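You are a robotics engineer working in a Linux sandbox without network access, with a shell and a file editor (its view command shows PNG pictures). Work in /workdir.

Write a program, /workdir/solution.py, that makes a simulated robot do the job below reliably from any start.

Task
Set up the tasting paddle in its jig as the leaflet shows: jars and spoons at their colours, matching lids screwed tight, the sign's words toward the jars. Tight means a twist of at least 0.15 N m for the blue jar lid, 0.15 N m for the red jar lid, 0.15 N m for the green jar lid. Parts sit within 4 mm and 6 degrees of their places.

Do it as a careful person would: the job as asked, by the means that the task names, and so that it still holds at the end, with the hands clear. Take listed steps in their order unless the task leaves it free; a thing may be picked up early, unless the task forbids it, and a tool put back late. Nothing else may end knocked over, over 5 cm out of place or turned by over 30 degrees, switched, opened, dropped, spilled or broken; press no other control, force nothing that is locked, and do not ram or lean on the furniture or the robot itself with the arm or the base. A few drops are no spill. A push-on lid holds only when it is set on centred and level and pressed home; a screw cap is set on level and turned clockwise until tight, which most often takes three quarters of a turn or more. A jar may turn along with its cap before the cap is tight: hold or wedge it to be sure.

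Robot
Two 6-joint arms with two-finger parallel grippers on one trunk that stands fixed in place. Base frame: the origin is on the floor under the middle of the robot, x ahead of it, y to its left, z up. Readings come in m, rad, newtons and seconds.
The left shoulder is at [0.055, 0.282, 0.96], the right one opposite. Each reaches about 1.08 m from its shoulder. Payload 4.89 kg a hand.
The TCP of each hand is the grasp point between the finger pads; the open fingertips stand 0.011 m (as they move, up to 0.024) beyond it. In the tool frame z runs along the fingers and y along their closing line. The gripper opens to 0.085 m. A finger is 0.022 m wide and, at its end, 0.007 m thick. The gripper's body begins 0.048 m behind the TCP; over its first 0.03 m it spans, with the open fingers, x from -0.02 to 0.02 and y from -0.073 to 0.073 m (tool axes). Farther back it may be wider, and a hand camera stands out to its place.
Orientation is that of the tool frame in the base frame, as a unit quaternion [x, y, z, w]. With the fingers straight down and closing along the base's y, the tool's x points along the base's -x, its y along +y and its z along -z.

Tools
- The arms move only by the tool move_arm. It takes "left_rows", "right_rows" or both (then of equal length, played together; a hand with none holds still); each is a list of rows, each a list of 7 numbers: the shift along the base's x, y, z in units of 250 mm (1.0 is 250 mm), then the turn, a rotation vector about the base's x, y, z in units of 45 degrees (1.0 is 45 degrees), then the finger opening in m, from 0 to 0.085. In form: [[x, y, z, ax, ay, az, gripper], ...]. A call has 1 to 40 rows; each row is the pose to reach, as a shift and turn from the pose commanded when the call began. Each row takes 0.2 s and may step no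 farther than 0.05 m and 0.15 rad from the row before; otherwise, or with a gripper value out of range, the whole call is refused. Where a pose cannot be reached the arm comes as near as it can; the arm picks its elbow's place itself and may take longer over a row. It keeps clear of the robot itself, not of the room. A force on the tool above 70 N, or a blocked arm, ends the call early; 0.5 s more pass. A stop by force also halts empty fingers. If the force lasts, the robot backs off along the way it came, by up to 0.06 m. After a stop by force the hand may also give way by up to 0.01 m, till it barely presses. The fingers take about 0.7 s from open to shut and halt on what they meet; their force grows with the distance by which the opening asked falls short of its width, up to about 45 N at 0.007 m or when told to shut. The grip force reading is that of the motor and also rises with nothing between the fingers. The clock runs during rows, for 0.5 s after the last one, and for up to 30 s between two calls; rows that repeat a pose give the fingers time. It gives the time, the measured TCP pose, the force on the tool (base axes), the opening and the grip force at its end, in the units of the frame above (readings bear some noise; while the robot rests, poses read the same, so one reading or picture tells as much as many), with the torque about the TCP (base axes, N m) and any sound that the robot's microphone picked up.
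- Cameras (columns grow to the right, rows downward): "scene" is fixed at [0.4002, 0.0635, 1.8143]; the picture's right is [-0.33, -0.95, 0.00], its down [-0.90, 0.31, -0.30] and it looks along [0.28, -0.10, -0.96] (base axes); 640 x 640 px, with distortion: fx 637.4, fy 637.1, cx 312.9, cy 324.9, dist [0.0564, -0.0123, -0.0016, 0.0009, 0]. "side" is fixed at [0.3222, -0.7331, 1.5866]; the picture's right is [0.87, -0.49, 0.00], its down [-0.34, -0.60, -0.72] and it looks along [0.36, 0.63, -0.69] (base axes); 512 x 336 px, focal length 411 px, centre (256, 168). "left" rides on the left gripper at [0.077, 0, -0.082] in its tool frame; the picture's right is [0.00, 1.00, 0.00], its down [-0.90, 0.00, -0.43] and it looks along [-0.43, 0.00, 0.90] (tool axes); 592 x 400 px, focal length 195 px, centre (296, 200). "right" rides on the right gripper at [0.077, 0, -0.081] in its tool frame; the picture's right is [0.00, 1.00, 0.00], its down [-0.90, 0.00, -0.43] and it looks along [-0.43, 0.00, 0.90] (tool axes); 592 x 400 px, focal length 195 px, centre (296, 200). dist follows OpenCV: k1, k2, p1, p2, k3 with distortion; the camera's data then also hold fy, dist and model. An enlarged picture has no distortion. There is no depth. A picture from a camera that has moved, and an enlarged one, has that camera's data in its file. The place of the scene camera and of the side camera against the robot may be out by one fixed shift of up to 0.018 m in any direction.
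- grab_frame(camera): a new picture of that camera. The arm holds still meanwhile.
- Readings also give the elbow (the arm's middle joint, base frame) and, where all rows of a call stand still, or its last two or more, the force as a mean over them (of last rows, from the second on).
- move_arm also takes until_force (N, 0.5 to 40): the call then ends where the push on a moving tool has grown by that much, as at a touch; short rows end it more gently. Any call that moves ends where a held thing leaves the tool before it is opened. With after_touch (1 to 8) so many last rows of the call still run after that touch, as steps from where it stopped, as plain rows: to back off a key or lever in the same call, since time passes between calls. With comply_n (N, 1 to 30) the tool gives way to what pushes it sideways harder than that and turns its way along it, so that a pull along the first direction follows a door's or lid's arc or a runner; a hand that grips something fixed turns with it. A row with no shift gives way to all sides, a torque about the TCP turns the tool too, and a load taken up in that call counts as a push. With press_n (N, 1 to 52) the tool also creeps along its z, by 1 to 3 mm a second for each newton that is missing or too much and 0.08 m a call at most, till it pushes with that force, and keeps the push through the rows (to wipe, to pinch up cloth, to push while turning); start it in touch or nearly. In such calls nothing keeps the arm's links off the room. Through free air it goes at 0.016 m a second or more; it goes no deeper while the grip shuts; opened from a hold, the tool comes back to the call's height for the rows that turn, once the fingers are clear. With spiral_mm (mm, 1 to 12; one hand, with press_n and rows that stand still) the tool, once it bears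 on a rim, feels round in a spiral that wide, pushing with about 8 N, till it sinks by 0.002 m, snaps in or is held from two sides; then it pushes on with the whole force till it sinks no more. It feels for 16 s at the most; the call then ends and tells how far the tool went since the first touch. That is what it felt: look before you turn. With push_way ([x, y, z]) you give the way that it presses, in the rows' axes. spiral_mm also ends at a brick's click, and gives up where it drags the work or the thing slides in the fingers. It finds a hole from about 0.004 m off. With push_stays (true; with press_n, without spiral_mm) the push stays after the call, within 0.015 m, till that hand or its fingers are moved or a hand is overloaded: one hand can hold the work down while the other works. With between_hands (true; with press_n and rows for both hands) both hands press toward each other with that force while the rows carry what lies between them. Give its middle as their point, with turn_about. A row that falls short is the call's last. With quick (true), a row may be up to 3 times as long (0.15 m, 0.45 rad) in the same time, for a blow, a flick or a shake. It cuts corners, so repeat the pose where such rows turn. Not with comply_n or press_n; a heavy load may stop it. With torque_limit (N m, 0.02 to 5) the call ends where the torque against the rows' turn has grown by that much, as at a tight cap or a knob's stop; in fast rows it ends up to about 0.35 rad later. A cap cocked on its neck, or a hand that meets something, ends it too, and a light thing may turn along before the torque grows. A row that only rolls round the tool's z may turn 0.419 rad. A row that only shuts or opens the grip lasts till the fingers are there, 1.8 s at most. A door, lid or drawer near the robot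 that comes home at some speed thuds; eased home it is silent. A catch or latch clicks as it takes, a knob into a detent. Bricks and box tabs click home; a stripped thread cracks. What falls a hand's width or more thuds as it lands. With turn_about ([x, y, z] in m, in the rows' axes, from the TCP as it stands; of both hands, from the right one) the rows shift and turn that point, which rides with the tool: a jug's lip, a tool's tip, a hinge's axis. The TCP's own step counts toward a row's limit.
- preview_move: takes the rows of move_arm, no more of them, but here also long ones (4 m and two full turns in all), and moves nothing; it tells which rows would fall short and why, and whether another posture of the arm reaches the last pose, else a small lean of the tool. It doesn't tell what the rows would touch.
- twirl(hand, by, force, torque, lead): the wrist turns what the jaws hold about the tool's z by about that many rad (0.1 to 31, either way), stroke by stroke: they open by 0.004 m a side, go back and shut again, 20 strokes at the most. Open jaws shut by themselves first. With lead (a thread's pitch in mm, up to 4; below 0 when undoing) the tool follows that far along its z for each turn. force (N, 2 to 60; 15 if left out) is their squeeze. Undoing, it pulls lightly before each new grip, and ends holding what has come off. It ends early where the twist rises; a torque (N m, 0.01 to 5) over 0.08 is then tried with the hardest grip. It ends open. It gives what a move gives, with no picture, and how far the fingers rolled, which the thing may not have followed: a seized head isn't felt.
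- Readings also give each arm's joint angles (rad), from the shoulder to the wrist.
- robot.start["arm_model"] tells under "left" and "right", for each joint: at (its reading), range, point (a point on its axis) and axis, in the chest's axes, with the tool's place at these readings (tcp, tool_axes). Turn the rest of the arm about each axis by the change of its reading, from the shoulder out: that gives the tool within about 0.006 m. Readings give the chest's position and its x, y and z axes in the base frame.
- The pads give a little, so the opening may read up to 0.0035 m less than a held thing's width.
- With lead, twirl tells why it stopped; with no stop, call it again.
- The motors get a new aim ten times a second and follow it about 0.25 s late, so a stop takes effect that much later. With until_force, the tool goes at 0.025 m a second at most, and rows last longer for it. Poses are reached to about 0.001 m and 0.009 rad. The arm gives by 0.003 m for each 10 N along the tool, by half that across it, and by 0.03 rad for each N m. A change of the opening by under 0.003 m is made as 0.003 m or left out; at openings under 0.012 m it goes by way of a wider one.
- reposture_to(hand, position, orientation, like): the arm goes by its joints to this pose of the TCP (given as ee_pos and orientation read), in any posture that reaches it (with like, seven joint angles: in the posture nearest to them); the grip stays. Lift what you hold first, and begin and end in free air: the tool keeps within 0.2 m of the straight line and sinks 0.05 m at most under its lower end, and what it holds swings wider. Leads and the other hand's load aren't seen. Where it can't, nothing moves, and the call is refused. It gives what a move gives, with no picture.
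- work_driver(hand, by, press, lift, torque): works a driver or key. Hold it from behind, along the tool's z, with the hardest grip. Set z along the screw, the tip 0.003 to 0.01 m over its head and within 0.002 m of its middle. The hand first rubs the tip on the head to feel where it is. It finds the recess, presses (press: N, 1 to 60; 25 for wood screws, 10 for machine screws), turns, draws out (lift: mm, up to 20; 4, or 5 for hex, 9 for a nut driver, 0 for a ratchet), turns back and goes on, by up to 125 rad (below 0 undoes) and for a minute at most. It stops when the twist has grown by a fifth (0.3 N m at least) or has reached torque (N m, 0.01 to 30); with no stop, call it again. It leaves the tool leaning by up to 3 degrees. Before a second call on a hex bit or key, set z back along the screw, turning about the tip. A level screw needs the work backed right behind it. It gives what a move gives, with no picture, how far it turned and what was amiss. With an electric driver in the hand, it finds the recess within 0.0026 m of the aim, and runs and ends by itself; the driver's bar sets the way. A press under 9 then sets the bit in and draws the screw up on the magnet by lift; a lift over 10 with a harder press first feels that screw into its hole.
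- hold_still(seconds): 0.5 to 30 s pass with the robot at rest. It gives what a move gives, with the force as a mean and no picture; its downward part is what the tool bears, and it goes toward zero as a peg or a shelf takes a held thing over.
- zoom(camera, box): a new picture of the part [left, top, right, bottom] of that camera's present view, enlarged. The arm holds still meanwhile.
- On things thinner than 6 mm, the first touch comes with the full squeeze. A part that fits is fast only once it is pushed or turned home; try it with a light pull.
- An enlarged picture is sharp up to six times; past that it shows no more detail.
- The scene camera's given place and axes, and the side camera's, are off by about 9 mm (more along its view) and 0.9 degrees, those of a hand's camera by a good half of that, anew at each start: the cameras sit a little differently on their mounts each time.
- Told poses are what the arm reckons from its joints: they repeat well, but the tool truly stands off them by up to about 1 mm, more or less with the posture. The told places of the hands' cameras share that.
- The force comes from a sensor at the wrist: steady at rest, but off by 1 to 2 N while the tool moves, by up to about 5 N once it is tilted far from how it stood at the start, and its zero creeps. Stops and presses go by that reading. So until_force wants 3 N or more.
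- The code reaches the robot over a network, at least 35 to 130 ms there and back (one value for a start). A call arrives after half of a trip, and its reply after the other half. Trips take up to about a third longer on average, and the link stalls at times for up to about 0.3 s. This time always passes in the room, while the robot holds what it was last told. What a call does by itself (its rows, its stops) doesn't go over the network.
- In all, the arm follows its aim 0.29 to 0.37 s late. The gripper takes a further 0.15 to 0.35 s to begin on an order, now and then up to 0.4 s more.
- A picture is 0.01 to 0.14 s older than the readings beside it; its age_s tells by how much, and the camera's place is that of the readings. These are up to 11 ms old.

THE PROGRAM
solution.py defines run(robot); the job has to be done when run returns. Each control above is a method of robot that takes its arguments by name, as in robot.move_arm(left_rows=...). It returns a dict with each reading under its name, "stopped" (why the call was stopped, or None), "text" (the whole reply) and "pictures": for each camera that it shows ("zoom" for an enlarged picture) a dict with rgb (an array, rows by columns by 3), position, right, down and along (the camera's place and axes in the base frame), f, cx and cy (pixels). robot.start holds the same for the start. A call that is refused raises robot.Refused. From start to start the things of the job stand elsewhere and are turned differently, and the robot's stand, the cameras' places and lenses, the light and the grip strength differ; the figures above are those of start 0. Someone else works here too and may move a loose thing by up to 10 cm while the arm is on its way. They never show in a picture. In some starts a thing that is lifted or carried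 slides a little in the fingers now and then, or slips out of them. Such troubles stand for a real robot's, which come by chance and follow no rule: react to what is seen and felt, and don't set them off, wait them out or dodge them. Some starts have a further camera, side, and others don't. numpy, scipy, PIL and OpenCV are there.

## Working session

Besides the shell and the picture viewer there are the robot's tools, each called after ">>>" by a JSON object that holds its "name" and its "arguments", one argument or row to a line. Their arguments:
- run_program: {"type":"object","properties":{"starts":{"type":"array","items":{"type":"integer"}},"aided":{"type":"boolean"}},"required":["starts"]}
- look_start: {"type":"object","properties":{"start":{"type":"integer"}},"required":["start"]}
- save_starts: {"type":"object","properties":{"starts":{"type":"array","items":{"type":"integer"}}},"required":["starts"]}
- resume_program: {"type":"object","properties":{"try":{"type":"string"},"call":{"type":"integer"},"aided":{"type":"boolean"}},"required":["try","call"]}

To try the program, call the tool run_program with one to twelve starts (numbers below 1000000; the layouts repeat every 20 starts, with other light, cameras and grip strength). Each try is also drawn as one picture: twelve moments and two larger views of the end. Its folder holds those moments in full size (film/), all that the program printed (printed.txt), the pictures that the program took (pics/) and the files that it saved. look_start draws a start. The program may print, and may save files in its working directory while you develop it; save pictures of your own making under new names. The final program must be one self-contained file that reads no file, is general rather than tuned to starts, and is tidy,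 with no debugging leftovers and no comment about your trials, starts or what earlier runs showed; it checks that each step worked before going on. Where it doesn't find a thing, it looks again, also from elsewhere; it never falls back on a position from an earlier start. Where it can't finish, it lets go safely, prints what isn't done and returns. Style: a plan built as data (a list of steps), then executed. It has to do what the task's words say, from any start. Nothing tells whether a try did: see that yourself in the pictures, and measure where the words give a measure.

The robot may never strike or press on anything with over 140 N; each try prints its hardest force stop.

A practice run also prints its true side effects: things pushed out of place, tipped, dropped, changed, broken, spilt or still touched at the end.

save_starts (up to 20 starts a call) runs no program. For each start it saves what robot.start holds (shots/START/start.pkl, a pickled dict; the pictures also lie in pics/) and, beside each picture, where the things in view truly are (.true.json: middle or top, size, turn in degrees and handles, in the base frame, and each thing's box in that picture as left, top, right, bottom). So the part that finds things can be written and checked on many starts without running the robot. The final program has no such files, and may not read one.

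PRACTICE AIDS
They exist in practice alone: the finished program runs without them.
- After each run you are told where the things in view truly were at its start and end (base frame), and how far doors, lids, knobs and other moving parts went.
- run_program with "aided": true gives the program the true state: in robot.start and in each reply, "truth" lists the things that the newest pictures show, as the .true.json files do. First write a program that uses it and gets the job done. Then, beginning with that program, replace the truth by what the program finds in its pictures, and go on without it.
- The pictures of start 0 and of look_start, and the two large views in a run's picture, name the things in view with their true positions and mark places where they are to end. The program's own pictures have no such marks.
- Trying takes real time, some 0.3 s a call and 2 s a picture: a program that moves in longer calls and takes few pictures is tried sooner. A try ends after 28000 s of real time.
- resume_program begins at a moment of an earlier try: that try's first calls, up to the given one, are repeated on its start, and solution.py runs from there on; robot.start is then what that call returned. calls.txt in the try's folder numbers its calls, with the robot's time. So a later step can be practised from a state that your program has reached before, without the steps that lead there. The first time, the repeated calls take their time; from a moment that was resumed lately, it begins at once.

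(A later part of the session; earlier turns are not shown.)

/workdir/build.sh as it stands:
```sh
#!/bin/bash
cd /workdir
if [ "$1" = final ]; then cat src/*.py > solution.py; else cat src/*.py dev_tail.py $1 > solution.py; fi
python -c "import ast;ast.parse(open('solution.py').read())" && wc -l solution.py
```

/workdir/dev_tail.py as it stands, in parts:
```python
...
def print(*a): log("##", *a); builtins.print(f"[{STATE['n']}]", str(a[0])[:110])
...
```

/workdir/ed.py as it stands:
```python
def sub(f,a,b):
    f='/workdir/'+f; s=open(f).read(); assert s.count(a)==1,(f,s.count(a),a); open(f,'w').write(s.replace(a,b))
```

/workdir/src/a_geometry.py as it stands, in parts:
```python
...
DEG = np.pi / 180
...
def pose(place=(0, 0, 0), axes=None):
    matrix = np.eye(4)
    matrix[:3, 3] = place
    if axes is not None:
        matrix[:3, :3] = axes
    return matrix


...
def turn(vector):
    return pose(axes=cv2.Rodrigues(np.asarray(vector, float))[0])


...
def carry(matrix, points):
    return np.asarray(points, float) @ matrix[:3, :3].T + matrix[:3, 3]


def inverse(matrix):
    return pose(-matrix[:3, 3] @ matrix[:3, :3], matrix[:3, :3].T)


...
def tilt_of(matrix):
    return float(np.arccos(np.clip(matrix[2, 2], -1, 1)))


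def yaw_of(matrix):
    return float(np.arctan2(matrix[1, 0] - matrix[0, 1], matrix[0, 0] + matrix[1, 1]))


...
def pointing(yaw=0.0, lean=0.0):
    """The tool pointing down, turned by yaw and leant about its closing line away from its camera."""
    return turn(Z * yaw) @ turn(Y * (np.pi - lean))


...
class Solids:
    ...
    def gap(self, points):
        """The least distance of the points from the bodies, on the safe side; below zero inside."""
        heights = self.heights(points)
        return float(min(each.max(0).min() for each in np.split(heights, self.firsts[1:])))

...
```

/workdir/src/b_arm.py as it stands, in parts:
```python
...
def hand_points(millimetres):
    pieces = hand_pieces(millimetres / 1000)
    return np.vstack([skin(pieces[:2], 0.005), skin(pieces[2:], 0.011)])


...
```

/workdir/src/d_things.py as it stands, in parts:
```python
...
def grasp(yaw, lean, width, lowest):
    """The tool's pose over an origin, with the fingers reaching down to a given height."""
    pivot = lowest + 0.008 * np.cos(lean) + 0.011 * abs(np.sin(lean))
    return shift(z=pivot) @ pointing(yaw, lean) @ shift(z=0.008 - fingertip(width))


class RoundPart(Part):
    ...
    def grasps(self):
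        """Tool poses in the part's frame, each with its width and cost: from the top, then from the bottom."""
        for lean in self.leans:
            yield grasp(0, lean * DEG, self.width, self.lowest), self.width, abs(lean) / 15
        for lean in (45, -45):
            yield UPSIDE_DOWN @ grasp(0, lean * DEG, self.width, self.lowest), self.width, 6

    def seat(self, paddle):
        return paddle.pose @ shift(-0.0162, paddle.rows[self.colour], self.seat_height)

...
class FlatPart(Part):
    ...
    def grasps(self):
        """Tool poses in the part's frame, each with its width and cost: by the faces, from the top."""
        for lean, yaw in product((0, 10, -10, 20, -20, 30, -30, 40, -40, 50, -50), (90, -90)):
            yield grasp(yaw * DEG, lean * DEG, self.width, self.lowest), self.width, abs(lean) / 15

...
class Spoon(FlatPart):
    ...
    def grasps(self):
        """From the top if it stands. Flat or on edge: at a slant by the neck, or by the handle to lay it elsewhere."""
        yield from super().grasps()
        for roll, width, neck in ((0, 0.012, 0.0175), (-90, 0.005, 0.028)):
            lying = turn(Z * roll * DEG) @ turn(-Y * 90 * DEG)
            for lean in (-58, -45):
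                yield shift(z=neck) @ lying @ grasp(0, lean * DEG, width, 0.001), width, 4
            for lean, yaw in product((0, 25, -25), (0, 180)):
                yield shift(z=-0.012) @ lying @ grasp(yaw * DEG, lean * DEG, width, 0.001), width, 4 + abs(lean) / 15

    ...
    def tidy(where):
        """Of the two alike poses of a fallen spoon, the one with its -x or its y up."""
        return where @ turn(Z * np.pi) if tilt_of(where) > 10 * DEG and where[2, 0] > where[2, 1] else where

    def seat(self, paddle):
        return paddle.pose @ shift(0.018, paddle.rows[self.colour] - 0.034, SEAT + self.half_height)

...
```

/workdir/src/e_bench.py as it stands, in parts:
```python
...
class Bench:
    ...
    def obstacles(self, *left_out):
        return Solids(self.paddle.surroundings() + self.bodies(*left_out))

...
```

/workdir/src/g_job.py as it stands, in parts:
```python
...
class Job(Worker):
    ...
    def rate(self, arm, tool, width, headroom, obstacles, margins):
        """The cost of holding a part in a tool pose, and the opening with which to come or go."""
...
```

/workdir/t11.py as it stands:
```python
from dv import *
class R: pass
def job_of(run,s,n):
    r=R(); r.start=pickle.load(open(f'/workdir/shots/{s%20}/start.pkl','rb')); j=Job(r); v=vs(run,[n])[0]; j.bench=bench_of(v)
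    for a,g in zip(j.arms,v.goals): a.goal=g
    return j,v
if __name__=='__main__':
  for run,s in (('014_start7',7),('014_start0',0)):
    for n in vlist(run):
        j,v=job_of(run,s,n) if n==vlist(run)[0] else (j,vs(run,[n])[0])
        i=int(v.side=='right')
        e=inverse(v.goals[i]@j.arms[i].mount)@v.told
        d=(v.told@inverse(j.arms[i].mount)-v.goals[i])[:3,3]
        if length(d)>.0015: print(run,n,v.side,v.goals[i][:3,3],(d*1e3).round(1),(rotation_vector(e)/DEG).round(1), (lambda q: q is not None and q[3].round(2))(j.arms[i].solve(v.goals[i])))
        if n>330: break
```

```bash
cd /workdir; cat src/f_moves.py src/h_plan.py
```

```text
# ---------------------------------------------------------------- moving and looking

TRUNK = box((-0.3, 0.19), (-0.5, 0.5), (0, 1.1))
# Detours: how far the hand draws back toward the shoulder at either end of a way, and how far it rises.
PULLS = [(0, 0), (0.06, 0), (0, 0.06), (0.06, 0.06), (0.14, 0), (0, 0.14), (0.14, 0.14)]
RISES = [0, 0.02, 0.04, 0.065, 0.09, 0.14]
# Where to search, from the paddle's middle, and the way from which to look.
STATIONS = [(-0.05, 0.28, 0), (-0.05, -0.28, 0), (-0.2, 0.25, -60), (-0.2, -0.25, 60), (-0.12, 0.0, 0),
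            (-0.08, 0.42, 40), (-0.08, -0.42, -40), (0.03, 0.12, 0), (0.03, -0.12, 0), (-0.1, 0.25, 80), (-0.1, -0.25, -80)]


class Worker:
    """Both arms, with clear moves and looks over the bench."""

    def __init__(self, robot):
        self.robot = robot
        self.arms = [Arm(robot, "left"), Arm(robot, "right")]
        self.bench = None
        self.trunk = Solids([TRUNK])

    def other(self, arm):
        return self.arms[arm is self.arms[0]]

    def nearest(self, point):
        """The arm on a point's side of the paddle."""
        return self.arms[int(point[1] < self.bench.paddle.pose[1, 3] / 2)]

    def room(self, arm, tool, obstacles, points):
        """The gap that the arm keeps in a tool pose, and its joint angles; the gap is -1 if it is out of reach."""
        placed = carry(tool, points)
        gap = obstacles.gap(placed)
        joints = arm.solve(tool) if gap > 0 else None
        if joints is None:
            return -1.0, None
        spine = arm.spine(joints)
        return min(gap, obstacles.gap(spine) - 0.06, self.trunk.gap(placed), 0.64 - np.abs(spine[:, 1]).max()), joints

    def clear_ways(self, arm, target):
        """The corners of clear ways to a tool pose, the lowest first; the last one passes high over everything."""
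        ends, points = (arm.goal, target), arm.points()
        shoulder = carry(arm.chest, arm.model["point"][0])

        def over(rise, pulls):
            level = max(end[2, 3] for end in ends) + rise
            return [ends[0], *(shift(*(pull * unit((shoulder - end[:3, 3])[:2])), level - end[2, 3]) @ end
                               for end, pull in zip(ends, pulls)), ends[1]]

        if self.bench is not None:
            obstacles = self.bench.obstacles()
            for corners in [ends] + [over(rise, pulls) for pulls, rise in product(PULLS, RISES)]:
                on_the_way = [each for a, b in zip(corners, corners[1:]) for each in arm.line(a, b, 0.1, 0.4)]
                if all(arm.solve(each, 0.2) is not None for each in on_the_way) and self.is_clear(corners, points, obstacles):
                    yield corners
        yield over(max(0.0, 1.02 - max(end[2, 3] for end in ends)), (0.0, 0.0))

    def try_travel(self, arm, target):
        """Go to a tool pose, if there is a way. Gives whether there was."""
        if np.allclose(arm.goal, target, atol=1e-3):
            return True
        for corners in islice(self.clear_ways(arm, target), 8):
            poses = [each for a, b in zip(corners, corners[1:]) if not np.allclose(a, b, atol=1e-4)
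                     for each in arm.line(a, b, 0.035 if arm.load is None else 0.025)]
            if arm.can_play(poses):
                stopped = arm.play(poses + [target])
                if stopped:
                    raise Trouble(f"the {arm.side} arm was stopped on its way: {stopped}")
                return True
        return False

    def travel(self, arm, target):
        if not self.try_travel(arm, target):
            raise Trouble(f"the {arm.side} arm found no way")

    @staticmethod
    def is_clear(corners, points, obstacles):
        """Whether a way keeps a good gap, which near its ends need be no more than it is there."""
        ends = [(end[:3, 3], obstacles.gap(carry(end, points)) - 0.003) for end in (corners[0], corners[-1])]
        for a, b in zip(corners, corners[1:]):
            for tool in Arm.line(a, b, 0.015):
                wanted = min([0.016] + [gap + 0.2 * length(tool[:3, 3] - place) for place, gap in ends])
                if obstacles.gap(carry(tool, points)) < wanted:
                    return False
        return True

    def park(self, arm):
        if not np.allclose(arm.goal, arm.rest, atol=0.01):
            self.travel(arm, arm.rest)

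    def viewpoints(self, arm, target, ways, slants, distance, *left_out):
        """Tool poses, by the way they look, from which the camera has a free sight of a point."""
        other = self.other(arm)
        hand = [carry(other.goal, piece) for piece in hand_pieces(other.opening)]
        obstacles, sight = self.bench.obstacles(), Solids(self.bench.bodies(self.bench.paddle, *left_out) + hand)
        limbs = np.vstack([other.spine(other.joints), carry(other.goal, other.points()[::20])])
        for way in ways:
            for slant in slants:
                tool = arm.aim(target, way * DEG, slant * DEG, distance)
                gap, joints = self.room(arm, tool, obstacles, arm.points())
                if gap < 0.025 or sight.hide((tool @ arm.mount)[:3, 3], target)[0]:
                    continue
                own = np.vstack([arm.spine(joints), carry(tool, arm.points()[::20])])
                if np.linalg.norm(own[:, None] - limbs, axis=2).min() > 0.15:
                    yield way, tool
                    break

    def look_twice(self, arm, target, radius, distance, way, *left_out):
        """Two views of a point, from either side of a way if they can be had."""
        self.park(self.other(arm))
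        views, used = [], []
        for offsets in ((35, 20, 55, 0, 75, 100, -20), (-35, -20, -55, 0, -75, -100, 55, 75, 100)):
            ways = [way - arm.sign * offset for offset in offsets]
            ways = [each for each in ways if abs(each) < 150 and all(abs(each - taken) > 45 for taken in used)]
            for found, tool in self.viewpoints(arm, target, ways, (46, 36, 55), distance, *left_out):
                if self.try_travel(arm, tool):
                    views.append(arm.look(target, radius))
                    used.append(found)
                    break
        return views

    def search(self, parts):
        """Look where the parts were last seen, then all over the table, until they are found."""
        paddle = self.bench.paddle
        places = [(np.r_[part.last_seen[:2], paddle.pose[2, 3]], way)
                  for part in parts if part.last_seen is not None for way in (0, 50 * np.sign(part.last_seen[1]))]
        for target, way in places + [(paddle.at(x, y, 0), way) for x, y, way in STATIONS]:
            if all(part.pose is not None for part in parts):
                return
            views = self.look_twice(self.nearest(target), target, 0.17, 0.42, way)
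            if len(views) == 2:
                self.bench.observe(views)

    def measure(self, arm, part):
        """Look closely at a loose part. Gives whether it is still about where it was."""
        for way in (0, -50 * arm.sign):
            views = self.look_twice(arm, part.pose[:3, 3], part.half_height + 0.04, 0.26, way, part)
            if len(views) == 2 and self.bench.refit(part, views):
                return True
        part.lose()
        return False

    def spot_paddle(self):
        """Guesses of where the paddle is: from the fixed cameras, then from the hands'."""
        for camera in ("scene", "side"):
            if camera in self.robot.start["pictures"]:
                yield Paddle.find(View(self.robot.grab_frame(camera=camera)["pictures"][camera]))
        for arm, x in product(self.arms, (0.75, 0.65, 0.85)):
            target = np.array([x, 0.03 * arm.sign, PADDLE_LEVEL])
            self.park(self.other(arm))
            self.travel(arm, shift(z=0.05) @ arm.aim(target, 0, 30 * DEG, 0.42))
            yield Paddle.find(arm.look(target, 0.22))

    def calibrate(self, arm):
        """Learn how the hand's camera sits on its mount, and where the paddle is, from views of the paddle."""
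        self.park(self.other(arm))
        paddle, views = self.bench.paddle, []
        for way, slant, distance in ((0, 22, 0.29), (-40, 42, 0.3), (-90, 26, 0.28), (0, 48, 0.32), (0, 6, 0.27),
                                     (50, 20, 0.28), (90, -8, 0.28)):
            target = paddle.at(-0.015, 0, 0)
            for _, tool in self.viewpoints(arm, target, [way * arm.sign], (slant, slant + 10), distance):
                if self.try_travel(arm, tool):
                    views.append(arm.look(target, 0.105 if abs(way) < 45 else 0.13))
                    if len(views) == 1:
                        paddle = Paddle.find(views[0]) or paddle
        if len(views) < 4:
            return None

        def placing(numbers):
            where = paddle.pose @ nudge(np.r_[numbers[6:9], 0, 0, numbers[9]])
            return [inverse(view.told @ nudge(numbers[:6])) @ where for view in views]

        numbers, shares = fit_edges(views, paddle.outline, placing, [0.006] * 3 + [0.012] * 3 + [0.01] * 3 + [0.02],
                                    (0.018, 0.014, 0.01, 0.008, 0.006, 0.004, 0.003, 0.002, 0.0015, 0.0015))
        if np.median(shares) < GOOD_FIT:
            return None
        arm.mount_error = nudge(numbers[:6])
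        paddle.pose = paddle.pose @ nudge(np.r_[numbers[6:9], 0, 0, numbers[9]])
        for view in views:
            view.pose = view.told @ arm.mount_error
        arm.white = np.median(np.vstack([paddle.white(view) for view in views]), 0)
        return paddle


# ---------------------------------------------------------------- the plan

Step = namedtuple("Step", "name action arguments needs")


def stage(*names_and_needs):
    """Steps that install some parts. Each comes twice: one that was hemmed in or hidden may be free by then."""
    return 2 * [Step(name, Job.install, (name,), needs) for name, needs in names_and_needs]


COLOURS = ("blue", "red", "green")
PLAN = [Step("find the paddle", Job.find_paddle, (), None),
        Step("find the parts", Job.survey, (), "find the paddle"),
        *stage(*((f"{colour} jar", "find the paddle") for colour in COLOURS)),
        *stage(*((f"{colour} lid", f"{colour} jar") for colour in COLOURS)),
        *stage(*((f"{colour} spoon", "find the paddle") for colour in COLOURS)),
        *stage(("sign", "find the paddle")),
        Step("look it over", Job.inspect, (), "find the paddle"),
        Step("clear the hands", Job.clear_hands, (), None)]


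def run(robot):
    job, undone = Job(robot), {}
    for step in PLAN:
        try:
            if step.needs in undone:
                raise Trouble(f"it needs the step '{step.needs}'")
            step.action(job, *step.arguments)
            undone.pop(step.name, None)
        except (Trouble, robot.Refused) as trouble:
            undone[step.name] = trouble
    for name, reason in undone.items():
        print(f"Not done: {name} ({reason}).")
    if not undone:
        print("The paddle is set up.")
```

```bash
cd /workdir; cat src/g_job.py
```

```text
# ---------------------------------------------------------------- the job

APPROACH = 0.05         # how far back the hand waits before it takes a part
HOVER = 0.014           # how far over its seat's rim a part is measured
TIGHT = 0.19            # N m at the wrist as the mean of four strokes, safely above the 0.15 that a lid needs
TIGHTENING = [(11, 12), (12, 14), (12, 16), (13, 16)]      # N down and N sideways, round by round
ATTEMPTS = 6

# Carrying a part from an origin to a target with one of its grasps.
Move = namedtuple("Move", "cost arm number width opening origin grasp target")


class Job(Worker):
    """The steps of the plan. Each raises Trouble if it can't be done."""

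    def find_paddle(self):
        for arm in self.arms:
            self.park(arm)
        for guess in self.spot_paddle():
            if guess is None:
                continue
            self.bench = Bench(guess)
            found = []
            for arm in self.arms:
                paddle = self.calibrate(arm)
                if paddle is None:
                    break
                self.bench.paddle = paddle
                found.append(paddle.pose[:3, 3])
            else:
                paddle.pose[:3, 3] = np.mean(found, 0)
                return
            self.bench = None
        raise Trouble("the paddle was not found")

    def survey(self):
        self.search(self.bench.parts.values())

    def install(self, name):
        """Bring a part to its seat, and start over from wherever it is if that fails."""
        part, reason = self.bench.parts[name], "it did not get to its seat"
        for _ in range(ATTEMPTS):
            if part.seated or isinstance(reason, DeadEnd):
                break
            try:
                self.attempt(part)
            except (Trouble, self.robot.Refused) as trouble:
                print(f"{name}: {trouble}")
                reason = trouble
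                self.let_go()
        if not part.seated:
            raise Trouble(reason)

    def attempt(self, part):
        """Move a part once: to its seat, or to a place from which it can be taken there."""
        self.search([part])
        if part.pose is None:
            raise DeadEnd("it was not found")
        arm = self.nearest(part.pose[:3, 3])
        if not self.measure(arm, part):
            raise Trouble("it is no longer where it was")
        in_seat = self.bench.in_seat(part)
        if in_seat and not isinstance(part, Lid):
            return self.confirm(arm, part)
        move, direct = self.route(part, arm)
        arm = move.arm
        self.grab(part, move)
        if not in_seat:
            self.lift(arm)
            if not direct:
                return self.put_down(arm, move.target)
            self.insert(arm, move.target)
        if isinstance(part, Lid):
            self.screw(arm)
        self.release(arm)
        return self.confirm(arm, part)

    # ---- choosing how to take a part

    def rate(self, arm, tool, width, headroom, obstacles, margins):
        """The cost of holding a part in a tool pose, and the opening with which to come or go."""
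        yaw = yaw_of(tool @ inverse(pointing()))
        if abs(yaw) > 140 * DEG or tool[2, 2] > -0.45:
            return np.inf, None
        shut = obstacles.gap(carry(tool, hand_points(round(1000 * width))))
        if shut < 0.001:
            return np.inf, None
        best = np.inf, None
        for rank, margin in enumerate(margins):
            points = hand_points(round(1000 * (width + 2 * margin)))
            gap, joints = self.room(arm, tool, obstacles, np.vstack([points, points[::3] - Z * APPROACH / 2]))
            if gap > 0.001 and arm.solve(shift(z=headroom) @ tool) is not None:
                cost = (rank + 0.3 * abs(yaw) + 4 * max(0.0, 0.75 - joints[3]) + 400 * max(0.0, 0.005 - gap))
                best = min(best, (cost, width + 2 * margin))
                if gap > 0.005:
                    break
        return best

    def route(self, part, preferred):
        """The next move on a part's shortest route to its seat, by way of free spots if need be."""
        obstacles, grasps = self.bench.obstacles(part), list(part.grasps())
        places = {"start": part.pose, "seat": part.seat(self.bench.paddle), **dict(enumerate(self.free_spots(part)))}

        @lru_cache(maxsize=None)
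        def hold(place, arm, number):
            (tool, width, _), margins = grasps[number], (0.005,) if place == "seat" else (0.009, 0.005)
            return min(((*self.rate(arm, where @ tool, width, part.headroom, obstacles, margins), where)
                        for where in (places[place] @ turn(Z * angle) for angle in part.turns)), key=lambda entry: entry[0])

        def move(start, end):
            best = Move(np.inf, *[None] * 7)
            straight = end == "seat" and isinstance(part, Lid)
            for arm, (number, (tool, width, cost)) in product(self.arms, enumerate(grasps[:1] if straight else grasps)):
                cost += 3 * (arm is not preferred) + 2 * part.taken.count((arm, number))
                if cost < best.cost and cost + hold(start, arm, number)[0] < best.cost:
                    (taking, opening, origin), (leaving, _, target) = hold(start, arm, number), hold(end, arm, number)
                    if cost + taking + leaving < best.cost:
                        best = Move(cost + taking + leaving, arm, number, width, opening, origin, tool, target)
            return best

        goals, others = ["seat"], list(places)[2:]
        while goals:
            best = min((move("start", goal) for goal in goals), key=lambda each: each.cost)
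            if best.arm is not None:
                part.taken.append((best.arm, best.number))
                return best, goals == ["seat"]
            goals = [spot for spot in others if any(move(spot, goal).arm for goal in goals)]
            others = [spot for spot in others if spot not in goals]
        raise DeadEnd("there is no way to take it")

    def free_spots(self, part):
        """Poses on the board in front of the paddle in which a part can be left, two for each stance."""
        others, row = Solids(self.bench.bodies(part)), self.bench.paddle.rows[part.colour]
        places = [self.bench.paddle.pose @ shift(-0.135, y, BOARD)
                  for y in sorted(np.linspace(-0.15, 0.15, 7), key=lambda y: abs(y - row / 2))]
        return [spot for stance in part.stances for spot in
                [place @ stance for place in places if others.gap(carry(place @ stance, part.points)) > 0.025][:2]]

    # ---- taking and leaving

    def grab(self, part, move):
        arm, tool = move.arm, move.origin @ move.grasp
        self.park(self.other(arm))
        arm.set_grip(move.opening)
        self.travel(arm, tool @ shift(z=-APPROACH))
        self.last_look(arm, part)
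        arm.go(tool, step=0.006, until_force=6)
        if length((arm.goal - tool)[:3, 3]) > 0.004:
            arm.go(tool @ shift(z=-APPROACH), step=0.015)
            raise Trouble("the fingers met something on the way down")
        if isinstance(part, Spoon) and tilt_of(part.pose) > 45 * DEG:       # reach down to what it lies on
            arm.go(shift(z=-0.006) @ arm.goal, step=0.001, until_force=4)
            arm.go(shift(z=0.001) @ arm.goal)
        if not arm.close_on(move.width):
            arm.set_grip(move.opening)
            arm.go(tool @ shift(z=-APPROACH), step=0.015)
            raise Trouble("the fingers did not close on it")
        arm.load, arm.origin, part.pose = (part, inverse(arm.goal) @ move.origin), move.origin, None

    def lift(self, arm):
        up = arm.origin[:3, 2] if tilt_of(arm.origin) < 10 * DEG else Z
        arm.go(pose(up * (0.015 + arm.load[0].sink)) @ arm.goal, step=0.008)
        self.check_load(arm)

    def last_look(self, arm, part):
        """Make sure that a part still lies under the hand."""
        view = arm.look(part.pose[:3, 3], part.half_height + 0.025)
        self.bench.screen([view], part)
        if self.bench.shown(part, view, part.pose) > 0.3:
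            where, (share,) = fit_pose(part, [view], part.pose, [0.002] * 3 + [0.03] * 3, REACHES)
            if share < 0.4 or length((where - part.pose)[:2, 3]) > 0.005:
                part.lose()
                raise Trouble("it was moved")

    @staticmethod
    def check_load(arm):
        part = arm.load[0]
        if arm.opening < 0.4 * part.width:
            raise Trouble("it slipped out of the fingers")

    def release(self, arm):
        """Open the fingers and draw back, leaving the part where it is."""
        part, held = arm.load
        part.pose, arm.load = part.tidy(arm.goal @ held), None
        arm.set_grip(min(WIDE_OPEN, arm.opening + 0.011))
        arm.go(arm.goal @ shift(z=-APPROACH), step=0.012)

    def lower(self, arm, where):
        """Lower the held part to a pose, feeling for the opening if it meets a rim. Gives whether it got there."""
        def left():
            self.check_load(arm)
            return (arm.measured @ held)[2, 3] - where[2, 3]

        part, held = arm.load
        enough = 0.0045 + 0.3 * part.sink
        stopped = arm.go(shift(z=-0.008) @ where @ inverse(held), step=0.0025, until_force=5)
        if left() > 0.0045 or not stopped:
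            arm.play([arm.goal] * 8, press_n=7, push_way=[0, 0, -1])
        if left() > enough:
            arm.play([arm.goal] * 8, press_n=7, push_way=[0, 0, -1], spiral_mm=3)
        return left() < enough

    def put_down(self, arm, *spots):
        """Leave the held part on the first of some spots that the arm can get to."""
        part, held = arm.load
        for spot in spots:
            if self.try_travel(arm, shift(z=0.012 + part.sink) @ spot @ inverse(held)):
                self.lower(arm, spot)
                return self.release(arm)
        raise Trouble("there is no way to put it down")

    @staticmethod
    def as_held(arm, where):
        """A pose for the held part; for a round part, turned as that is now."""
        part, held = arm.load
        return where @ turn(Z * yaw_of(inverse(where) @ arm.goal @ held)) if isinstance(part, RoundPart) else where

    def let_go(self):
        """After a trouble: put back what a hand still holds, and note where a dropped part must be."""
        for arm in self.arms:
            if arm.load is None:
                continue
            part, held = arm.load
            arm.play([arm.goal] * 3)
            try:
                self.check_load(arm)
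                if arm.origin is None:
                    self.release(arm)
                else:
                    self.park(self.other(arm))
                    spots = [spot for spot in self.free_spots(part) if spot[:3, 2] @ (arm.goal @ held)[:3, 2] > 0.85]
                    self.put_down(arm, *(self.as_held(arm, spot) for spot in spots), arm.origin)
            except Trouble:
                if arm.opening >= 0.4 * part.width:
                    arm.go(shift(z=-0.15) @ arm.goal, step=0.004, until_force=4)
                self.release(arm)
                part.lose()

    # ---- seating

    def watch(self, arm, point):
        """Bring the other hand's camera to look at a point under this hand."""
        witness = self.other(arm)
        ways = [-witness.sign * way for way in (0, 15, 30, -15, 45, 60)]
        for distance in (0.4, 0.47, 0.55):
            for _, tool in self.viewpoints(witness, point, ways, (55, 48, 40), distance):
                if self.try_travel(witness, tool):
                    return witness
        return None

    def measure_load(self, arm, witness):
        """Find how the part sits in the fingers, measured against the paddle."""
        part, held = arm.load
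        where = arm.goal @ held
        middle = carry(where, -Z * min(part.half_height, 0.035))
        views = [arm.look(middle, 0.075)]
        if witness is not None:
            views.append(witness.look(middle, 0.075))
            views[1].hands += [carry(arm.goal, piece) for piece in hand_pieces(arm.opening)]
        views = [view for view in views if self.bench.anchor(view, part.bodies(where))] or views
        self.bench.screen(views, part)
        views = [view for view in views if self.bench.shown(part, view, where) > 0.2]
        if not views:
            return
        frame = pose(where[:3, 3], arm.goal[:3, :3])
        across = unit(np.cross(frame[:3, 1], Z))
        shifts = box(np.arange(-7, 8) * 0.002, np.arange(-15, 6) * 0.002, (0,)) @ np.stack([across, Z, Z])
        ranked = []
        for angle in np.arange(-6, 7) * 4 * DEG:
            guess = frame @ turn(Y * angle) @ inverse(frame) @ where
            scores = sum(contrast(view, part, guess, shifts) for view in views)
            ranked.append((scores.max() - 0.3 * abs(angle), pose(shifts[scores.argmax()]) @ guess))
        ranked.sort(key=lambda entry: -entry[0])
        fits = [fit_pose(part, views, guess, (0.004, 0.002, 0.004, 0.015, 0.06, 0.01), REACHES, pose(guess[:3, 3], frame[:3, :3]))
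                for guess in [where] + [guess for _, guess in ranked[:2]]]
        where, shares = max(fits, key=lambda fit: sum(fit[1]))
        if np.mean(shares) > 0.5:
            arm.load = part, inverse(arm.goal) @ where

    def line_up(self, arm, seat):
        """Hold the part just over its seat, as the cameras see it. Gives the seat, turned as the part is."""
        part = arm.load[0]
        hover = shift(z=part.sink + HOVER + (0.008 if isinstance(part, Lid) else 0))
        self.travel(arm, hover @ seat @ inverse(arm.load[1]))
        self.check_load(arm)
        witness = self.watch(arm, carry(hover @ seat, -Z * part.half_height))
        for _ in range(4):
            self.measure_load(arm, witness)
            seat = self.as_held(arm, seat)
            tool = hover @ seat @ inverse(arm.load[1])
            change = inverse(arm.goal) @ tool
            askew = isinstance(part, Lid) and tilt_of(tool @ pointing()) > 6 * DEG
            if askew or arm.solve(tool, 0.2) is None:
                raise Trouble("it sits askew in the fingers")
            arm.go(tool, step=0.004)
            self.check_load(arm)
            if length(change[:3, 3]) < 0.004 and length(rotation_vector(change)) < 3 * DEG:
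                break
        self.park(self.other(arm))
        if not np.allclose(arm.goal, tool, atol=1e-3):
            arm.go(tool, step=0.004)
        return seat

    def insert(self, arm, seat):
        for _ in range(3):
            seat = self.line_up(arm, seat)
            above = arm.goal[2, 3]
            if self.lower(arm, seat):
                return
            arm.go(shift(z=above - arm.goal[2, 3]) @ arm.goal, step=0.006)
        raise Trouble("it did not go into its seat")

    def screw(self, arm):
        """Run the lid down under a light push, then wedge the jar against its recess and tighten."""
        part, held = arm.load
        middle = (arm.goal @ held)[:3, 3]
        arm.origin = None
        axis = pose(middle)
        seated = (part.home(self.bench.paddle) @ grasp(0, 0, part.width, part.lowest - 0.001))[2, 3]

        def regrip(yaw, height):
            arm.set_grip(part.width + 0.011)
            arm.go(shift(*middle[:2], height) @ pointing(yaw), step=0.01)
            if not arm.close_on(part.width):
                raise Trouble("it is not on its jar")

        def stroke(angle, step, press, aside=0.0):
            arm.play([axis @ turn(-Z * angle * t) @ inverse(axis) @ arm.goal @ shift(y=aside * t)
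                      for t in np.linspace(0, 1, int(angle / step) + 3)[1:]], press_n=press)

        left = 360 * DEG
        while left > 30 * DEG:
            if left < 360 * DEG:
                regrip(min(125 * DEG, left - 60 * DEG), seated + PITCH * left / (360 * DEG))
            angle = min(yaw_of(arm.goal @ pointing()) + 125 * DEG, left)
            stroke(angle, 0.14, 5)
            left -= angle
        for press, wedge in TIGHTENING:
            regrip(60 * DEG, seated)
            stroke(0, 1, press, 0.0004 * wedge)
            twists = []
            while len(twists) < 9 and arm.goal[2, 3] > seated - 0.008:
                missing = wedge + arm.read("ft_force") @ arm.goal[:3, 1]
                stroke(14 * DEG, 0.06, press, np.clip(0.0003 * missing, -0.001, 0.001))
                twists.append(arm.read("wrist_torque")[2])
                if len(twists) >= 5 and np.mean(twists[-4:]) > TIGHT:
                    arm.go(shift(*middle[:2], arm.goal[2, 3] + 0.002) @ pose(axes=arm.goal[:3, :3]), step=0.002)
                    return
        raise Trouble("it did not get tight")

    def confirm(self, arm, part):
        """Look whether a part sits in its seat."""
        part.pose = part.home(self.bench.paddle)
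        for way in (0, -40 * arm.sign):
            views = self.look_twice(arm, part.pose[:3, 3] + Z * 0.005, 0.08, 0.28, way, part)
            if views:
                self.bench.follow(views)
                part.seated = self.bench.is_home(part, views)
            if views and part.seated:
                return
        raise Trouble("it is not seen sitting in its seat")

    def inspect(self):
        """Look the finished paddle over, and bring back what has left its seat."""
        middle = self.bench.paddle.at(0.015, 0, JAR_TOP)
        arm = self.nearest(middle)
        views = self.look_twice(arm, middle, 0.15, 0.36, 0, *self.bench.parts.values())
        if views:
            self.bench.follow(views)
        for part in self.bench.parts.values():
            if part.seated and not isinstance(part, Jar) and not (views and self.bench.is_home(part, views)):
                try:
                    self.confirm(arm, part)
                except Trouble:
                    self.install(part.name)

    def clear_hands(self):
        for arm in self.arms:
            self.park(arm)
```

```bash
cd /workdir; cat t37.py; cat x2.py; cat chaos.py; cat dev_tail.py; cat t24.py
```

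```text
from t11 import *
from t24 import chain
j,v=job_of('022_start28',28,505); B=j.bench; part=B.parts['red spoon']; ob=B.obstacles(part); seat=part.seat(B.paddle)
for k,(T,w,c) in enumerate(part.grasps()):
    if k in (22,23,30,31): print(k,[round(ob.gap(carry(seat@T,hand_points(round(1000*w)+m)))*1e3,1) for m in (0,10)],[np.round(j.rate(a,seat@T,w,.12,ob,(.005,))[0],1) for a in j.arms])
chain(j,part)
V=vs('022_start28',[619,622]); B=bench_of(V[1]); part=B.parts['green spoon']; print(B.refit(part,V),part.pose[2,:3])
j.bench=B; chain(j,part)

# ---- chaos: let parts fall on purpose
DROPS = {}      # name -> list of metres carried before the fingers open
_play0 = Arm.play
def _chaos(arm, poses, **o):
    if arm.load is None or o or not DROPS.get(arm.load[0].name) or STATE.get("screw"): return _play0(arm, poses, **o)
    todo = DROPS[arm.load[0].name]; last = arm.goal
    for k, p in enumerate(poses):
        todo[0] -= length((p - last)[:3, 3]); last = p
        if todo[0] <= 0:
            todo.pop(0); r = _play0(arm, poses[:k + 1])
            if r: return r
            log("CHAOS drop", arm.load[0].name, (arm.goal @ arm.load[1])[:3, 3])
            arm.grip = arm.opening + 0.012; _play0(arm, [arm.goal] * 3); _play0(arm, [shift(z=.03) @ arm.goal, shift(z=.06) @ arm.goal]); arm.grip = 0.0; _play0(arm, [arm.goal] * 3)
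            return "the held thing left the tool (chaos)"
    return _play0(arm, poses)
Arm.play = _chaos
def finish(job, names):
    t0 = time.time()
    try:
        for n in names:
            try: job.install(n)
            except Trouble as e: print("NOT DONE", n, e)
        job.clear_hands()
    except Exception: log(traceback.format_exc()); builtins.print(traceback.format_exc()[-500:])
    log("real", round(time.time() - t0), "cpu", round(time.process_time()))
def lay(job, name, x, y, yaw, lean):
    part = job.bench.parts[name]; arm = job.arms[1]
    job.measure(arm, part); move, _ = job.route(part, arm); job.grab(part, move); job.lift(arm)
    part.taken = []
    where = job.bench.paddle.pose @ shift(x, y, BOARD + .055) @ turn(Z * yaw * DEG) @ turn(Y * lean * DEG)
    ok = job.try_travel(arm, where @ inverse(arm.load[1])) or job.try_travel(arm, where @ turn(Z * np.pi) @ inverse(arm.load[1]))
    log("LAY", name, ok); arm.set_grip(.05); arm.go(shift(z=.1) @ arm.goal); arm.load = None; part.pose = where; part.lose()
def run(robot):
    job = restore(robot, "018_start28", 28, 340)
    job.bench.parts["green lid"].seated = True
    lay(job, "red spoon", -.05, -.22, 100, -25); lay(job, "green spoon", -.13, -.12, -150, 25)
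    DROPS.update({"blue spoon": [0.09]})
    finish(job, ["blue spoon", "red spoon", "green spoon"])

# ---- chaos: let parts fall on purpose
DROPS = {}      # name -> list of metres carried before the fingers open
_play0 = Arm.play
def _chaos(arm, poses, **o):
    if arm.load is None or o or not DROPS.get(arm.load[0].name) or STATE.get("screw"): return _play0(arm, poses, **o)
    todo = DROPS[arm.load[0].name]; last = arm.goal
    for k, p in enumerate(poses):
        todo[0] -= length((p - last)[:3, 3]); last = p
        if todo[0] <= 0:
            todo.pop(0); r = _play0(arm, poses[:k + 1])
            if r: return r
            log("CHAOS drop", arm.load[0].name, (arm.goal @ arm.load[1])[:3, 3])
            arm.grip = arm.opening + 0.012; _play0(arm, [arm.goal] * 3); _play0(arm, [shift(z=.03) @ arm.goal, shift(z=.06) @ arm.goal]); arm.grip = 0.0; _play0(arm, [arm.goal] * 3)
            return "the held thing left the tool (chaos)"
    return _play0(arm, poses)
Arm.play = _chaos
def finish(job, names):
    t0 = time.time()
    try:
        for n in names:
            try: job.install(n)
            except Trouble as e: print("NOT DONE", n, e)
        job.clear_hands()
    except Exception: log(traceback.format_exc()); builtins.print(traceback.format_exc()[-500:])
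    log("real", round(time.time() - t0), "cpu", round(time.process_time()))


# ---- development only
import pickle, time, traceback, builtins
np.set_printoptions(precision=4, suppress=True, linewidth=200)
TRUTH, STATE = {}, {"n": 0, "t": 0, "job": None}
TN = {'jar': '%s sample jar', 'lid': '%s jar lid', 'spoon': '%s tasting spoon'}
def tname(p): return 'tasting sign' if p.name == 'sign' else TN[p.name.split()[1]] % p.colour
LOG = open("log.txt", "w")
def log(*a): builtins.print(f"[{STATE['n']} {STATE['t']:.0f}]", *a, file=LOG, flush=True)
def print(*a): log("##", *a); builtins.print(f"[{STATE['n']}]", str(a[0])[:110])
def mm(v): return (np.asarray(v) * 1e3).round(1)
def err(part, where):
    t = TRUTH.get(tname(part))
    if t is None or where is None: return None if where is None else (where[:3, 3].round(4), round(tilt_of(where) / DEG, 1))
    return f"{where[:3,3].round(3)} err {mm(where[:3,3]-t['centre'])} tilt {tilt_of(where)/DEG:.1f}/{t['tilt']}"
class Spy:
    def __init__(s, r): s.r, s.start, s.Refused = r, r.start, r.Refused
    def __getattr__(s, k):
        def call(**kw):
            STATE["n"] += 1
            r = getattr(s.r, k)(**kw)
            STATE["t"] = r.get("t", STATE["t"])
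            for t in r.get("truth") or []: TRUTH[t["name"]] = t
            if k == "preview_move":
                if "every row" not in r["text"]: log("  preview", r["text"][:170])
                return r
            if r.get("stopped") or r.get("sound") or "push_way" in kw or "spiral_mm" in kw: log("  !", k, {a: b for a, b in kw.items() if 'rows' not in a}, (r.get("stopped") or '')[:75], r.get("sound") or '', [l for l in r["text"].split("\n") if 'spiral' in l or 'felt' in l or 'touch' in l][:1] if "spiral_mm" in kw else '')
            return r
        return call
def wrap(cls, name, after=None, before=None):
    f = getattr(cls, name)
    def g(self, *a, **k):
        if before: before(self, *a)
        r = f(self, *a, **k)
        if after: after(self, r, *a)
        return r
    setattr(cls, name, g)
def _look(arm, view, *a):
    view.n = STATE["n"]
    ok, jpg = cv2.imencode('.png', view.rgb[..., ::-1])
    b = STATE["job"].bench
    d = {k: v for k, v in view.__dict__.items() if k not in ('rgb', 'maps', 'screen')}
    d.update(png=jpg.tobytes(), side=arm.side, truth=dict(TRUTH), goals=[a.goal for a in STATE["job"].arms], opens=[a.opening for a in STATE["job"].arms],
             loads=[a.load and (a.load[0].name, a.load[1]) for a in STATE["job"].arms],
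             bench=b and dict(paddle=b.paddle.pose, rows=b.paddle.rows, holders=dict(b.holders), parts={n: (p.pose, p.seated) for n, p in b.parts.items()}))
    pickle.dump(d, open(f"v{STATE['n']:03d}.pkl", "wb"))
wrap(Arm, "look", _look)
wrap(Worker, "calibrate", lambda s, r, arm: log("calib", arm.side, r and r.pose[:3, 3], r and round(yaw_of(r.pose) / DEG, 2), mm(arm.mount_error[:3, 3]), arm.white))
wrap(Bench, "settle", lambda s, r, part, where: log("  at", part.name, err(part, where)))
wrap(Job, "route", lambda s, r, part, *a: log("route", part.name, r[0].arm.side, "no", r[0].number, "lean", round(tilt_of(r[0].grasp @ pointing()) / DEG), "pick yaw", round(yaw_of(r[0].origin @ r[0].grasp @ pointing()) / DEG), "place yaw", round(yaw_of(r[0].target @ r[0].grasp @ pointing()) / DEG), "open", round(r[0].opening, 3), "direct" if r[1] else f"relay {r[0].target[:3, 3]} {r[0].target[:3, 2].round(1)}"))
wrap(Job, "watch", lambda s, r, *a: log("  witness", r and r.side, r and r.goal[:3, 3], r and round(yaw_of(r.goal @ pointing()) / DEG)))
def _ml0(s, arm, w): STATE["held"] = arm.load[1]
def _ml(s, r, arm, w):
    d = arm.load[1] @ inverse(STATE["held"])
    log("  held", arm.load[0].name, "shift", mm(arm.load[1][:3, 3] - STATE["held"][:3, 3]), "rot", (rotation_vector(d) / DEG).round(1), err(arm.load[0], arm.goal @ arm.load[1]), STATE.get("shares"))
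wrap(Job, "measure_load", _ml, _ml0)
_fp = fit_pose
def fit_pose(model, views, *a, **k):
    r = _fp(model, views, *a, **k)
    STATE["shares"] = np.round(r[1], 2)
    if isinstance(model, Paddle): STATE.setdefault("anch", []).append(f"{mm((r[0]-a[0])[:3,3])} {np.round(r[1],2)}")
    elif traceback.extract_stack(limit=2)[0].name == "is_home": log("confirm", model.name, mm((r[0]-a[0])[:3,3]), round(tilt_of(r[0])/DEG,1), STATE["shares"], err(model, r[0]))
    return r
def _an(s, r, v, *a): log("    anchor", getattr(v, "n", ""), STATE["anch"][-2:])
wrap(Bench, "anchor", _an)
wrap(Job, "last_look", lambda s, r, arm, part: log("  last look", STATE.get("shares")))
wrap(Job, "lower", lambda s, r, arm, seat: log("  lowered", r, mm((arm.measured @ arm.load[1])[:3, 3] - seat[:3, 3]), arm.read("ft_force")))
def _cf0(s, arm, part): pass
def _fo(s, r, v): log("    follow", STATE["anch"][-1], s.paddle.pose[:3, 3])
wrap(Bench, "follow", _fo)
def _play(arm, r, poses):
    if r == "the arm fell short": log("  SHORT", arm.side, poses[-1][:3, 3], arm.measured[:3, 3])
    if STATE.get("screw"): log("    stroke", len(poses), round(yaw_of(arm.goal @ pointing()) / DEG), arm.measured[:3, 3], arm.read("ft_force"), arm.read("wrist_torque")[2], round(arm.opening, 4))
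wrap(Arm, "play", _play)
def _sc1(s, r, arm): STATE["screw"] = False
wrap(Job, "screw", _sc1, lambda s, arm: STATE.update(screw=True))
wrap(Job, "let_go", None, lambda s: STATE.update(screw=False))
_ji = Job.__init__
def _init(s, robot): _ji(s, robot); STATE["job"] = s
Job.__init__ = _init
_run = run
def run(robot):
    for t in robot.start.get("truth") or []: TRUTH[t["name"]] = t
    t0 = time.time()
    try: _run(Spy(robot))
    except Exception: log(traceback.format_exc()); builtins.print(traceback.format_exc()[-500:])
    log("real", round(time.time() - t0), "cpu", round(time.process_time()))

def restore(robot, rundir, start_no, n):
    import glob, os
    st = pickle.load(open(f"/workdir/shots/{start_no % 20}/start.pkl", "rb"))
    now = robot.start
    files = [f for f in sorted(glob.glob(f"/workdir/runs/{rundir}/v[0-9]*.pkl")) if int(os.path.basename(f)[1:-4]) <= n]
    ds = [pickle.load(open(f, "rb")) for f in files]
    spy = Spy(robot); spy.start = st
    job = Job(spy); STATE["n"] = n
    b = ds[-1]["bench"]; job.bench = B = Bench(Paddle(b["paddle"].copy(), list(b["rows"]))); B.holders = dict(b["holders"])
    for k, (p, s) in b["parts"].items(): B.parts[k].pose, B.parts[k].seated = p, s
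    for i, arm in enumerate(job.arms):
        d = [d for d in ds if d["side"] == arm.side][-1]
        arm.mount = inverse(d["goals"][i]) @ d["told"]; arm.mount_error = inverse(d["told"]) @ d["pose"]; arm.white = d["white"]
        arm.reading = now; arm.goal = arm.measured
        ld = ds[-1]["loads"][i]
        arm.load = ld and (B.parts[ld[0]], ld[1]); arm.grip = 0.0 if ld else min(arm.opening, .085)
    return job
from t11 import *
import time
def chain(j,part):
    for k in range(4):
        t=time.time()
        try: m,direct=j.route(part,j.nearest(part.pose[:3,3]))
        except Trouble as e: print('   ',e,round(time.time()-t,1)); return
        print('   ',m.arm.side,m.number,round(m.cost,1),'pick',round(yaw_of(m.origin@m.grasp@pointing())/DEG),round(tilt_of(m.origin@m.grasp@pointing())/DEG),'place',round(yaw_of(m.target@m.grasp@pointing())/DEG),round(tilt_of(m.target@m.grasp@pointing())/DEG),m.target[:3,3].round(3),m.target[:3,2].round(1),direct,round(time.time()-t,1),'s')
        part.pose=part.tidy(m.target)
        if direct: return
for run,s in ((("018_start27",7),("018_start28",8)) if __name__=="__main__" else ()):
  L=open(f'runs/{run}/log.txt').read()
  import re
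  for name,poses in (('green jar',[shift(-.13,.25,BOARD+.022)@turn(Z*y*DEG)@turn(Y*np.pi/2) for y in (0,60,180,-90)]+[shift(-.13,.25,BOARD+.025)@UPSIDE_DOWN]),
                   ('blue lid',[shift(-.1,-.22,BOARD+.007)@UPSIDE_DOWN,shift(-.1,-.22,BOARD+.023)@turn(Y*np.pi/2)]),
                   ('blue spoon',[shift(-.03,-.22,BOARD+.003)@turn(Z*y*DEG)@turn(Y*np.pi/2) for y in (0,60,180,-90)])):
    n=int(re.search(r'\[(\d+) \d+\] route '+name,L)[1])
    for p in poses:
        j,v=job_of(run,s,[k for k in vlist(run) if k<=n][-1]); B=j.bench; part=B.parts[name]; part.pose=B.paddle.pose@p
        if name=='blue lid':
            for c in ('red','green'): B.parts[c+' lid'].pose=None
        print(run,name,part.pose[:3,3].round(2),part.pose[:3,2].round(1)); chain(j,part)
```

```bash
cd /workdir; python - <<'E'
from ed import sub
sub('src/d_things.py','((0, 0.012, 0.0175), (-90, 0.005, 0.028))','((0, 0.012, 0.0185), (-90, 0.005, 0.028))')
sub('src/g_job.py','(0.005,) if place == "seat" else (0.009, 0.005)','(0.005, 0.003) if place == "seat" else (0.009, 0.005)')
E
sed -i 's/(.005,))/(.005,.003))/' t37.py; python t37.py; cat ed.py
```

```text
22 [2.1, 1.6] [np.float64(1.4), np.float64(1.4)]
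23 [2.3, 0.7] [np.float64(2.1), np.float64(2.1)]
30 [10.9, 10.8] [np.float64(0.5), np.float64(0.9)]
31 [10.1, 10.0] [np.float64(0.5), np.float64(inf)]
    there is no way to take it 2.7
True [-0.9977  0.0673 -0.0023]
    right 25 6.1 pick 30 4 place -90 0 [ 0.525 -0.026  0.752] [-0.  1.  0.] False 2.2 s
    right 22 6.1 pick 90 58 place 0 32 [ 0.678 -0.037  0.808] [0. 0. 1.] True 0.5 s
def sub(f,a,b):
    f='/workdir/'+f; s=open(f).read(); assert s.count(a)==1,(f,s.count(a),a); open(f,'w').write(s.replace(a,b))
```

```bash
cd /workdir; cat > t38.py <<'E'
from t11 import *
j,v=job_of('022_start28',28,505); B=j.bench; part=B.parts['red spoon']; ob=B.obstacles(part); seat=part.seat(B.paddle)
print(part.pose, (inverse(B.paddle.pose)@part.pose)[:3,3])
for n,p in B.parts.items(): print(n, None if p.pose is None else (inverse(B.paddle.pose)@p.pose)[:3,3].round(3))
for k,(T,w,c) in enumerate(part.grasps()):
    if k>=22: print(k,round(part.pose[2,:3]@T[:3,2],2),[round(ob.gap(carry(part.pose@T,hand_points(round(1000*w)+m)))*1e3,1) for m in (0,10,18)],[np.round(j.rate(a,part.pose@T,w,.12,ob,(.009,.005))[0],1) for a in j.arms], round(yaw_of(part.pose@T@pointing())/DEG))
E
python t38.py; grep -n "red spoon" runs/022_start28/log.txt | head -20
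```

```text
[[ 0.147   0.9826  0.1135  0.6158]
 [ 0.0096  0.1133 -0.9935 -0.1874]
 [-0.9891  0.1471  0.0072  0.7508]
 [ 0.      0.      0.      1.    ]] [-0.0448 -0.2621 -0.0238]
blue lid [-0.016  0.078  0.031]
red lid [-0.016  0.     0.031]
green lid [-0.016 -0.078  0.031]
blue spoon [-0.137  0.05  -0.023]
red spoon [-0.045 -0.262 -0.024]
green spoon None
sign [0.073 0.26  0.028]
blue jar [-0.016  0.078  0.009]
red jar [-0.016  0.     0.009]
green jar [-0.016 -0.078  0.009]
22 -0.53 [1.4, 0.8, 0.5] [np.float64(inf), np.float64(inf)] -79
23 -0.7 [1.5, 0.9, 0.6] [np.float64(inf), np.float64(inf)] -80
24 -0.99 [1.2, 0.6, 0.5] [np.float64(inf), np.float64(inf)] -83
25 -0.99 [1.2, 0.6, 0.5] [np.float64(inf), np.float64(inf)] 97
26 -0.89 [1.2, 0.6, 0.5] [np.float64(inf), np.float64(inf)] -85
27 -0.9 [1.3, 0.7, 0.6] [np.float64(inf), np.float64(inf)] 98
28 -0.9 [1.3, 0.7, 0.6] [np.float64(inf), np.float64(inf)] -82
29 -0.89 [1.2, 0.6, 0.5] [np.float64(inf), np.float64(inf)] 95
30 -0.08 [-32.8, -33.0, -32.7] [np.float64(inf), np.float64(inf)] -135
31 -0.11 [-32.8, -32.7, -32.9] [np.float64(inf), np.float64(inf)] -123
32 -0.15 [-34.6, -34.6, -34.6] [np.float64(inf), np.float64(inf)] -84
33 -0.15 [-34.6, -34.6, -34.6] [np.float64(inf), np.float64(inf)] 96
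34 -0.13 [-32.8, -32.7, -33.0] [np.float64(inf), np.float64(inf)] -62
35 -0.14 [-36.8, -36.8, -36.8] [np.float64(inf), np.float64(inf)] 75
36 -0.14 [-36.5, -36.5, -36.5] [np.float64(inf), np.float64(inf)] -105
37 -0.13 [-32.8, -33.0, -32.5] [np.float64(inf), np.float64(inf)] 118
1:[348 680]   at red spoon [ 0.713 -0.125  0.798] err [ 0.3 -0.5  0.6] tilt 2.4/3
2:[348 680] route red spoon right no 0 lean 0 pick yaw 90 place yaw 90 open 0.024 direct
4:[358 716] LAY red spoon True
15:[406 813]   at red spoon [ 0.616 -0.187  0.751] err [ 0.8 -1.4 -0.2] tilt 89.6/90
45:[505 1018]   at red spoon [ 0.616 -0.187  0.75 ] err [ 0.5 -1.2 -0.6] tilt 88.8/90
46:[505 1018] route red spoon right no 23 lean 55 pick yaw -82 place yaw 0 open 0.042 direct
49:[515 1039] ## red spoon: the fingers did not close on it
50:[521 1052]   at red spoon [ 0.624 -0.184  0.75 ] err [ 0.6 -0.5 -0.9] tilt 89.0/90
51:[521 1052] route red spoon right no 22 lean 45 pick yaw -81 place yaw 0 open 0.042 direct
54:[530 1071] ## red spoon: the fingers did not close on it
55:[537 1085]   at red spoon [ 0.632 -0.181  0.75 ] err [ 0.4 -0.7 -0.6] tilt 89.0/90
56:[537 1085] route red spoon right no 23 lean 55 pick yaw -77 place yaw 0 open 0.042 direct
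60:[546 1103] ## red spoon: the fingers did not close on it
61:[552 1116]   at red spoon [ 0.639 -0.177  0.751] err [-0.  -0.6 -0.4] tilt 89.1/90
62:[552 1116] route red spoon right no 22 lean 45 pick yaw -73 place yaw 0 open 0.042 direct
65:[561 1136] ## red spoon: the fingers did not close on it
66:[567 1148]   at red spoon [ 0.646 -0.172  0.751] err [ 0.4 -1.2 -0.2] tilt 89.2/90
67:[567 1148] route red spoon right no 23 lean 55 pick yaw -67 place yaw 0 open 0.042 direct
70:[576 1167] ## red spoon: the fingers did not close on it
71:[582 1179]   at red spoon [ 0.649 -0.17   0.75 ] err [ 0.9 -1.  -0.9] tilt 89.1/90
```

```bash
cd /workdir; python - <<'E'
from ed import sub
sub('src/d_things.py','''        """Of the two alike poses of a fallen spoon, the one with its -x or its y up."""
        return where @ turn(Z * np.pi) if tilt_of(where) > 10 * DEG and where[2, 0] > where[2, 1] else where
''','''        """Of the two alike poses of a fallen spoon, the one with its -x or its y up; what lies nearly flat lies flat."""
        if tilt_of(where) > 10 * DEG and where[2, 0] > where[2, 1]:
            where = where @ turn(Z * np.pi)
        if where[2, 0] < -np.cos(12 * DEG):
            where = pose(where[:3, 3]) @ turn(np.cross(Z, where[:3, 0])) @ pose(axes=where[:3, :3])
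        return where
''')
sub('src/d_things.py','grasp(0, lean * DEG, width, 0.001), width, 4\n','grasp(0, lean * DEG, width, 0.0015), width, 4\n')
sub('src/d_things.py','grasp(yaw * DEG, lean * DEG, width, 0.001), width','grasp(yaw * DEG, lean * DEG, width, 0.0015), width')
E
sed -i 's/^chain(j,part)$/part.pose=part.tidy(part.pose); print(part.pose[2]); chain(j,part)/' t37.py; python t37.py; ./build.sh x2.py
```

```text
22 [1.8, 1.6] [np.float64(1.4), np.float64(1.4)]
23 [2.3, 0.7] [np.float64(2.3), np.float64(2.3)]
30 [10.9, 10.8] [np.float64(0.5), np.float64(inf)]
31 [10.1, 10.0] [np.float64(0.5), np.float64(inf)]
[-1.      0.0005  0.      0.7508]
    right 22 6.2 pick -83 58 place 0 32 [0.678 0.041 0.808] [0. 0. 1.] True 0.5 s
True [-1.      0.0001 -0.    ]
    right 25 5.2 pick 30 0 place -90 0 [ 0.525 -0.026  0.752] [-0.  1.  0.] False 1.6 s
    right 22 5.9 pick 90 58 place 0 32 [ 0.678 -0.037  0.808] [0. 0. 1.] True 0.3 s
1758 solution.py
```

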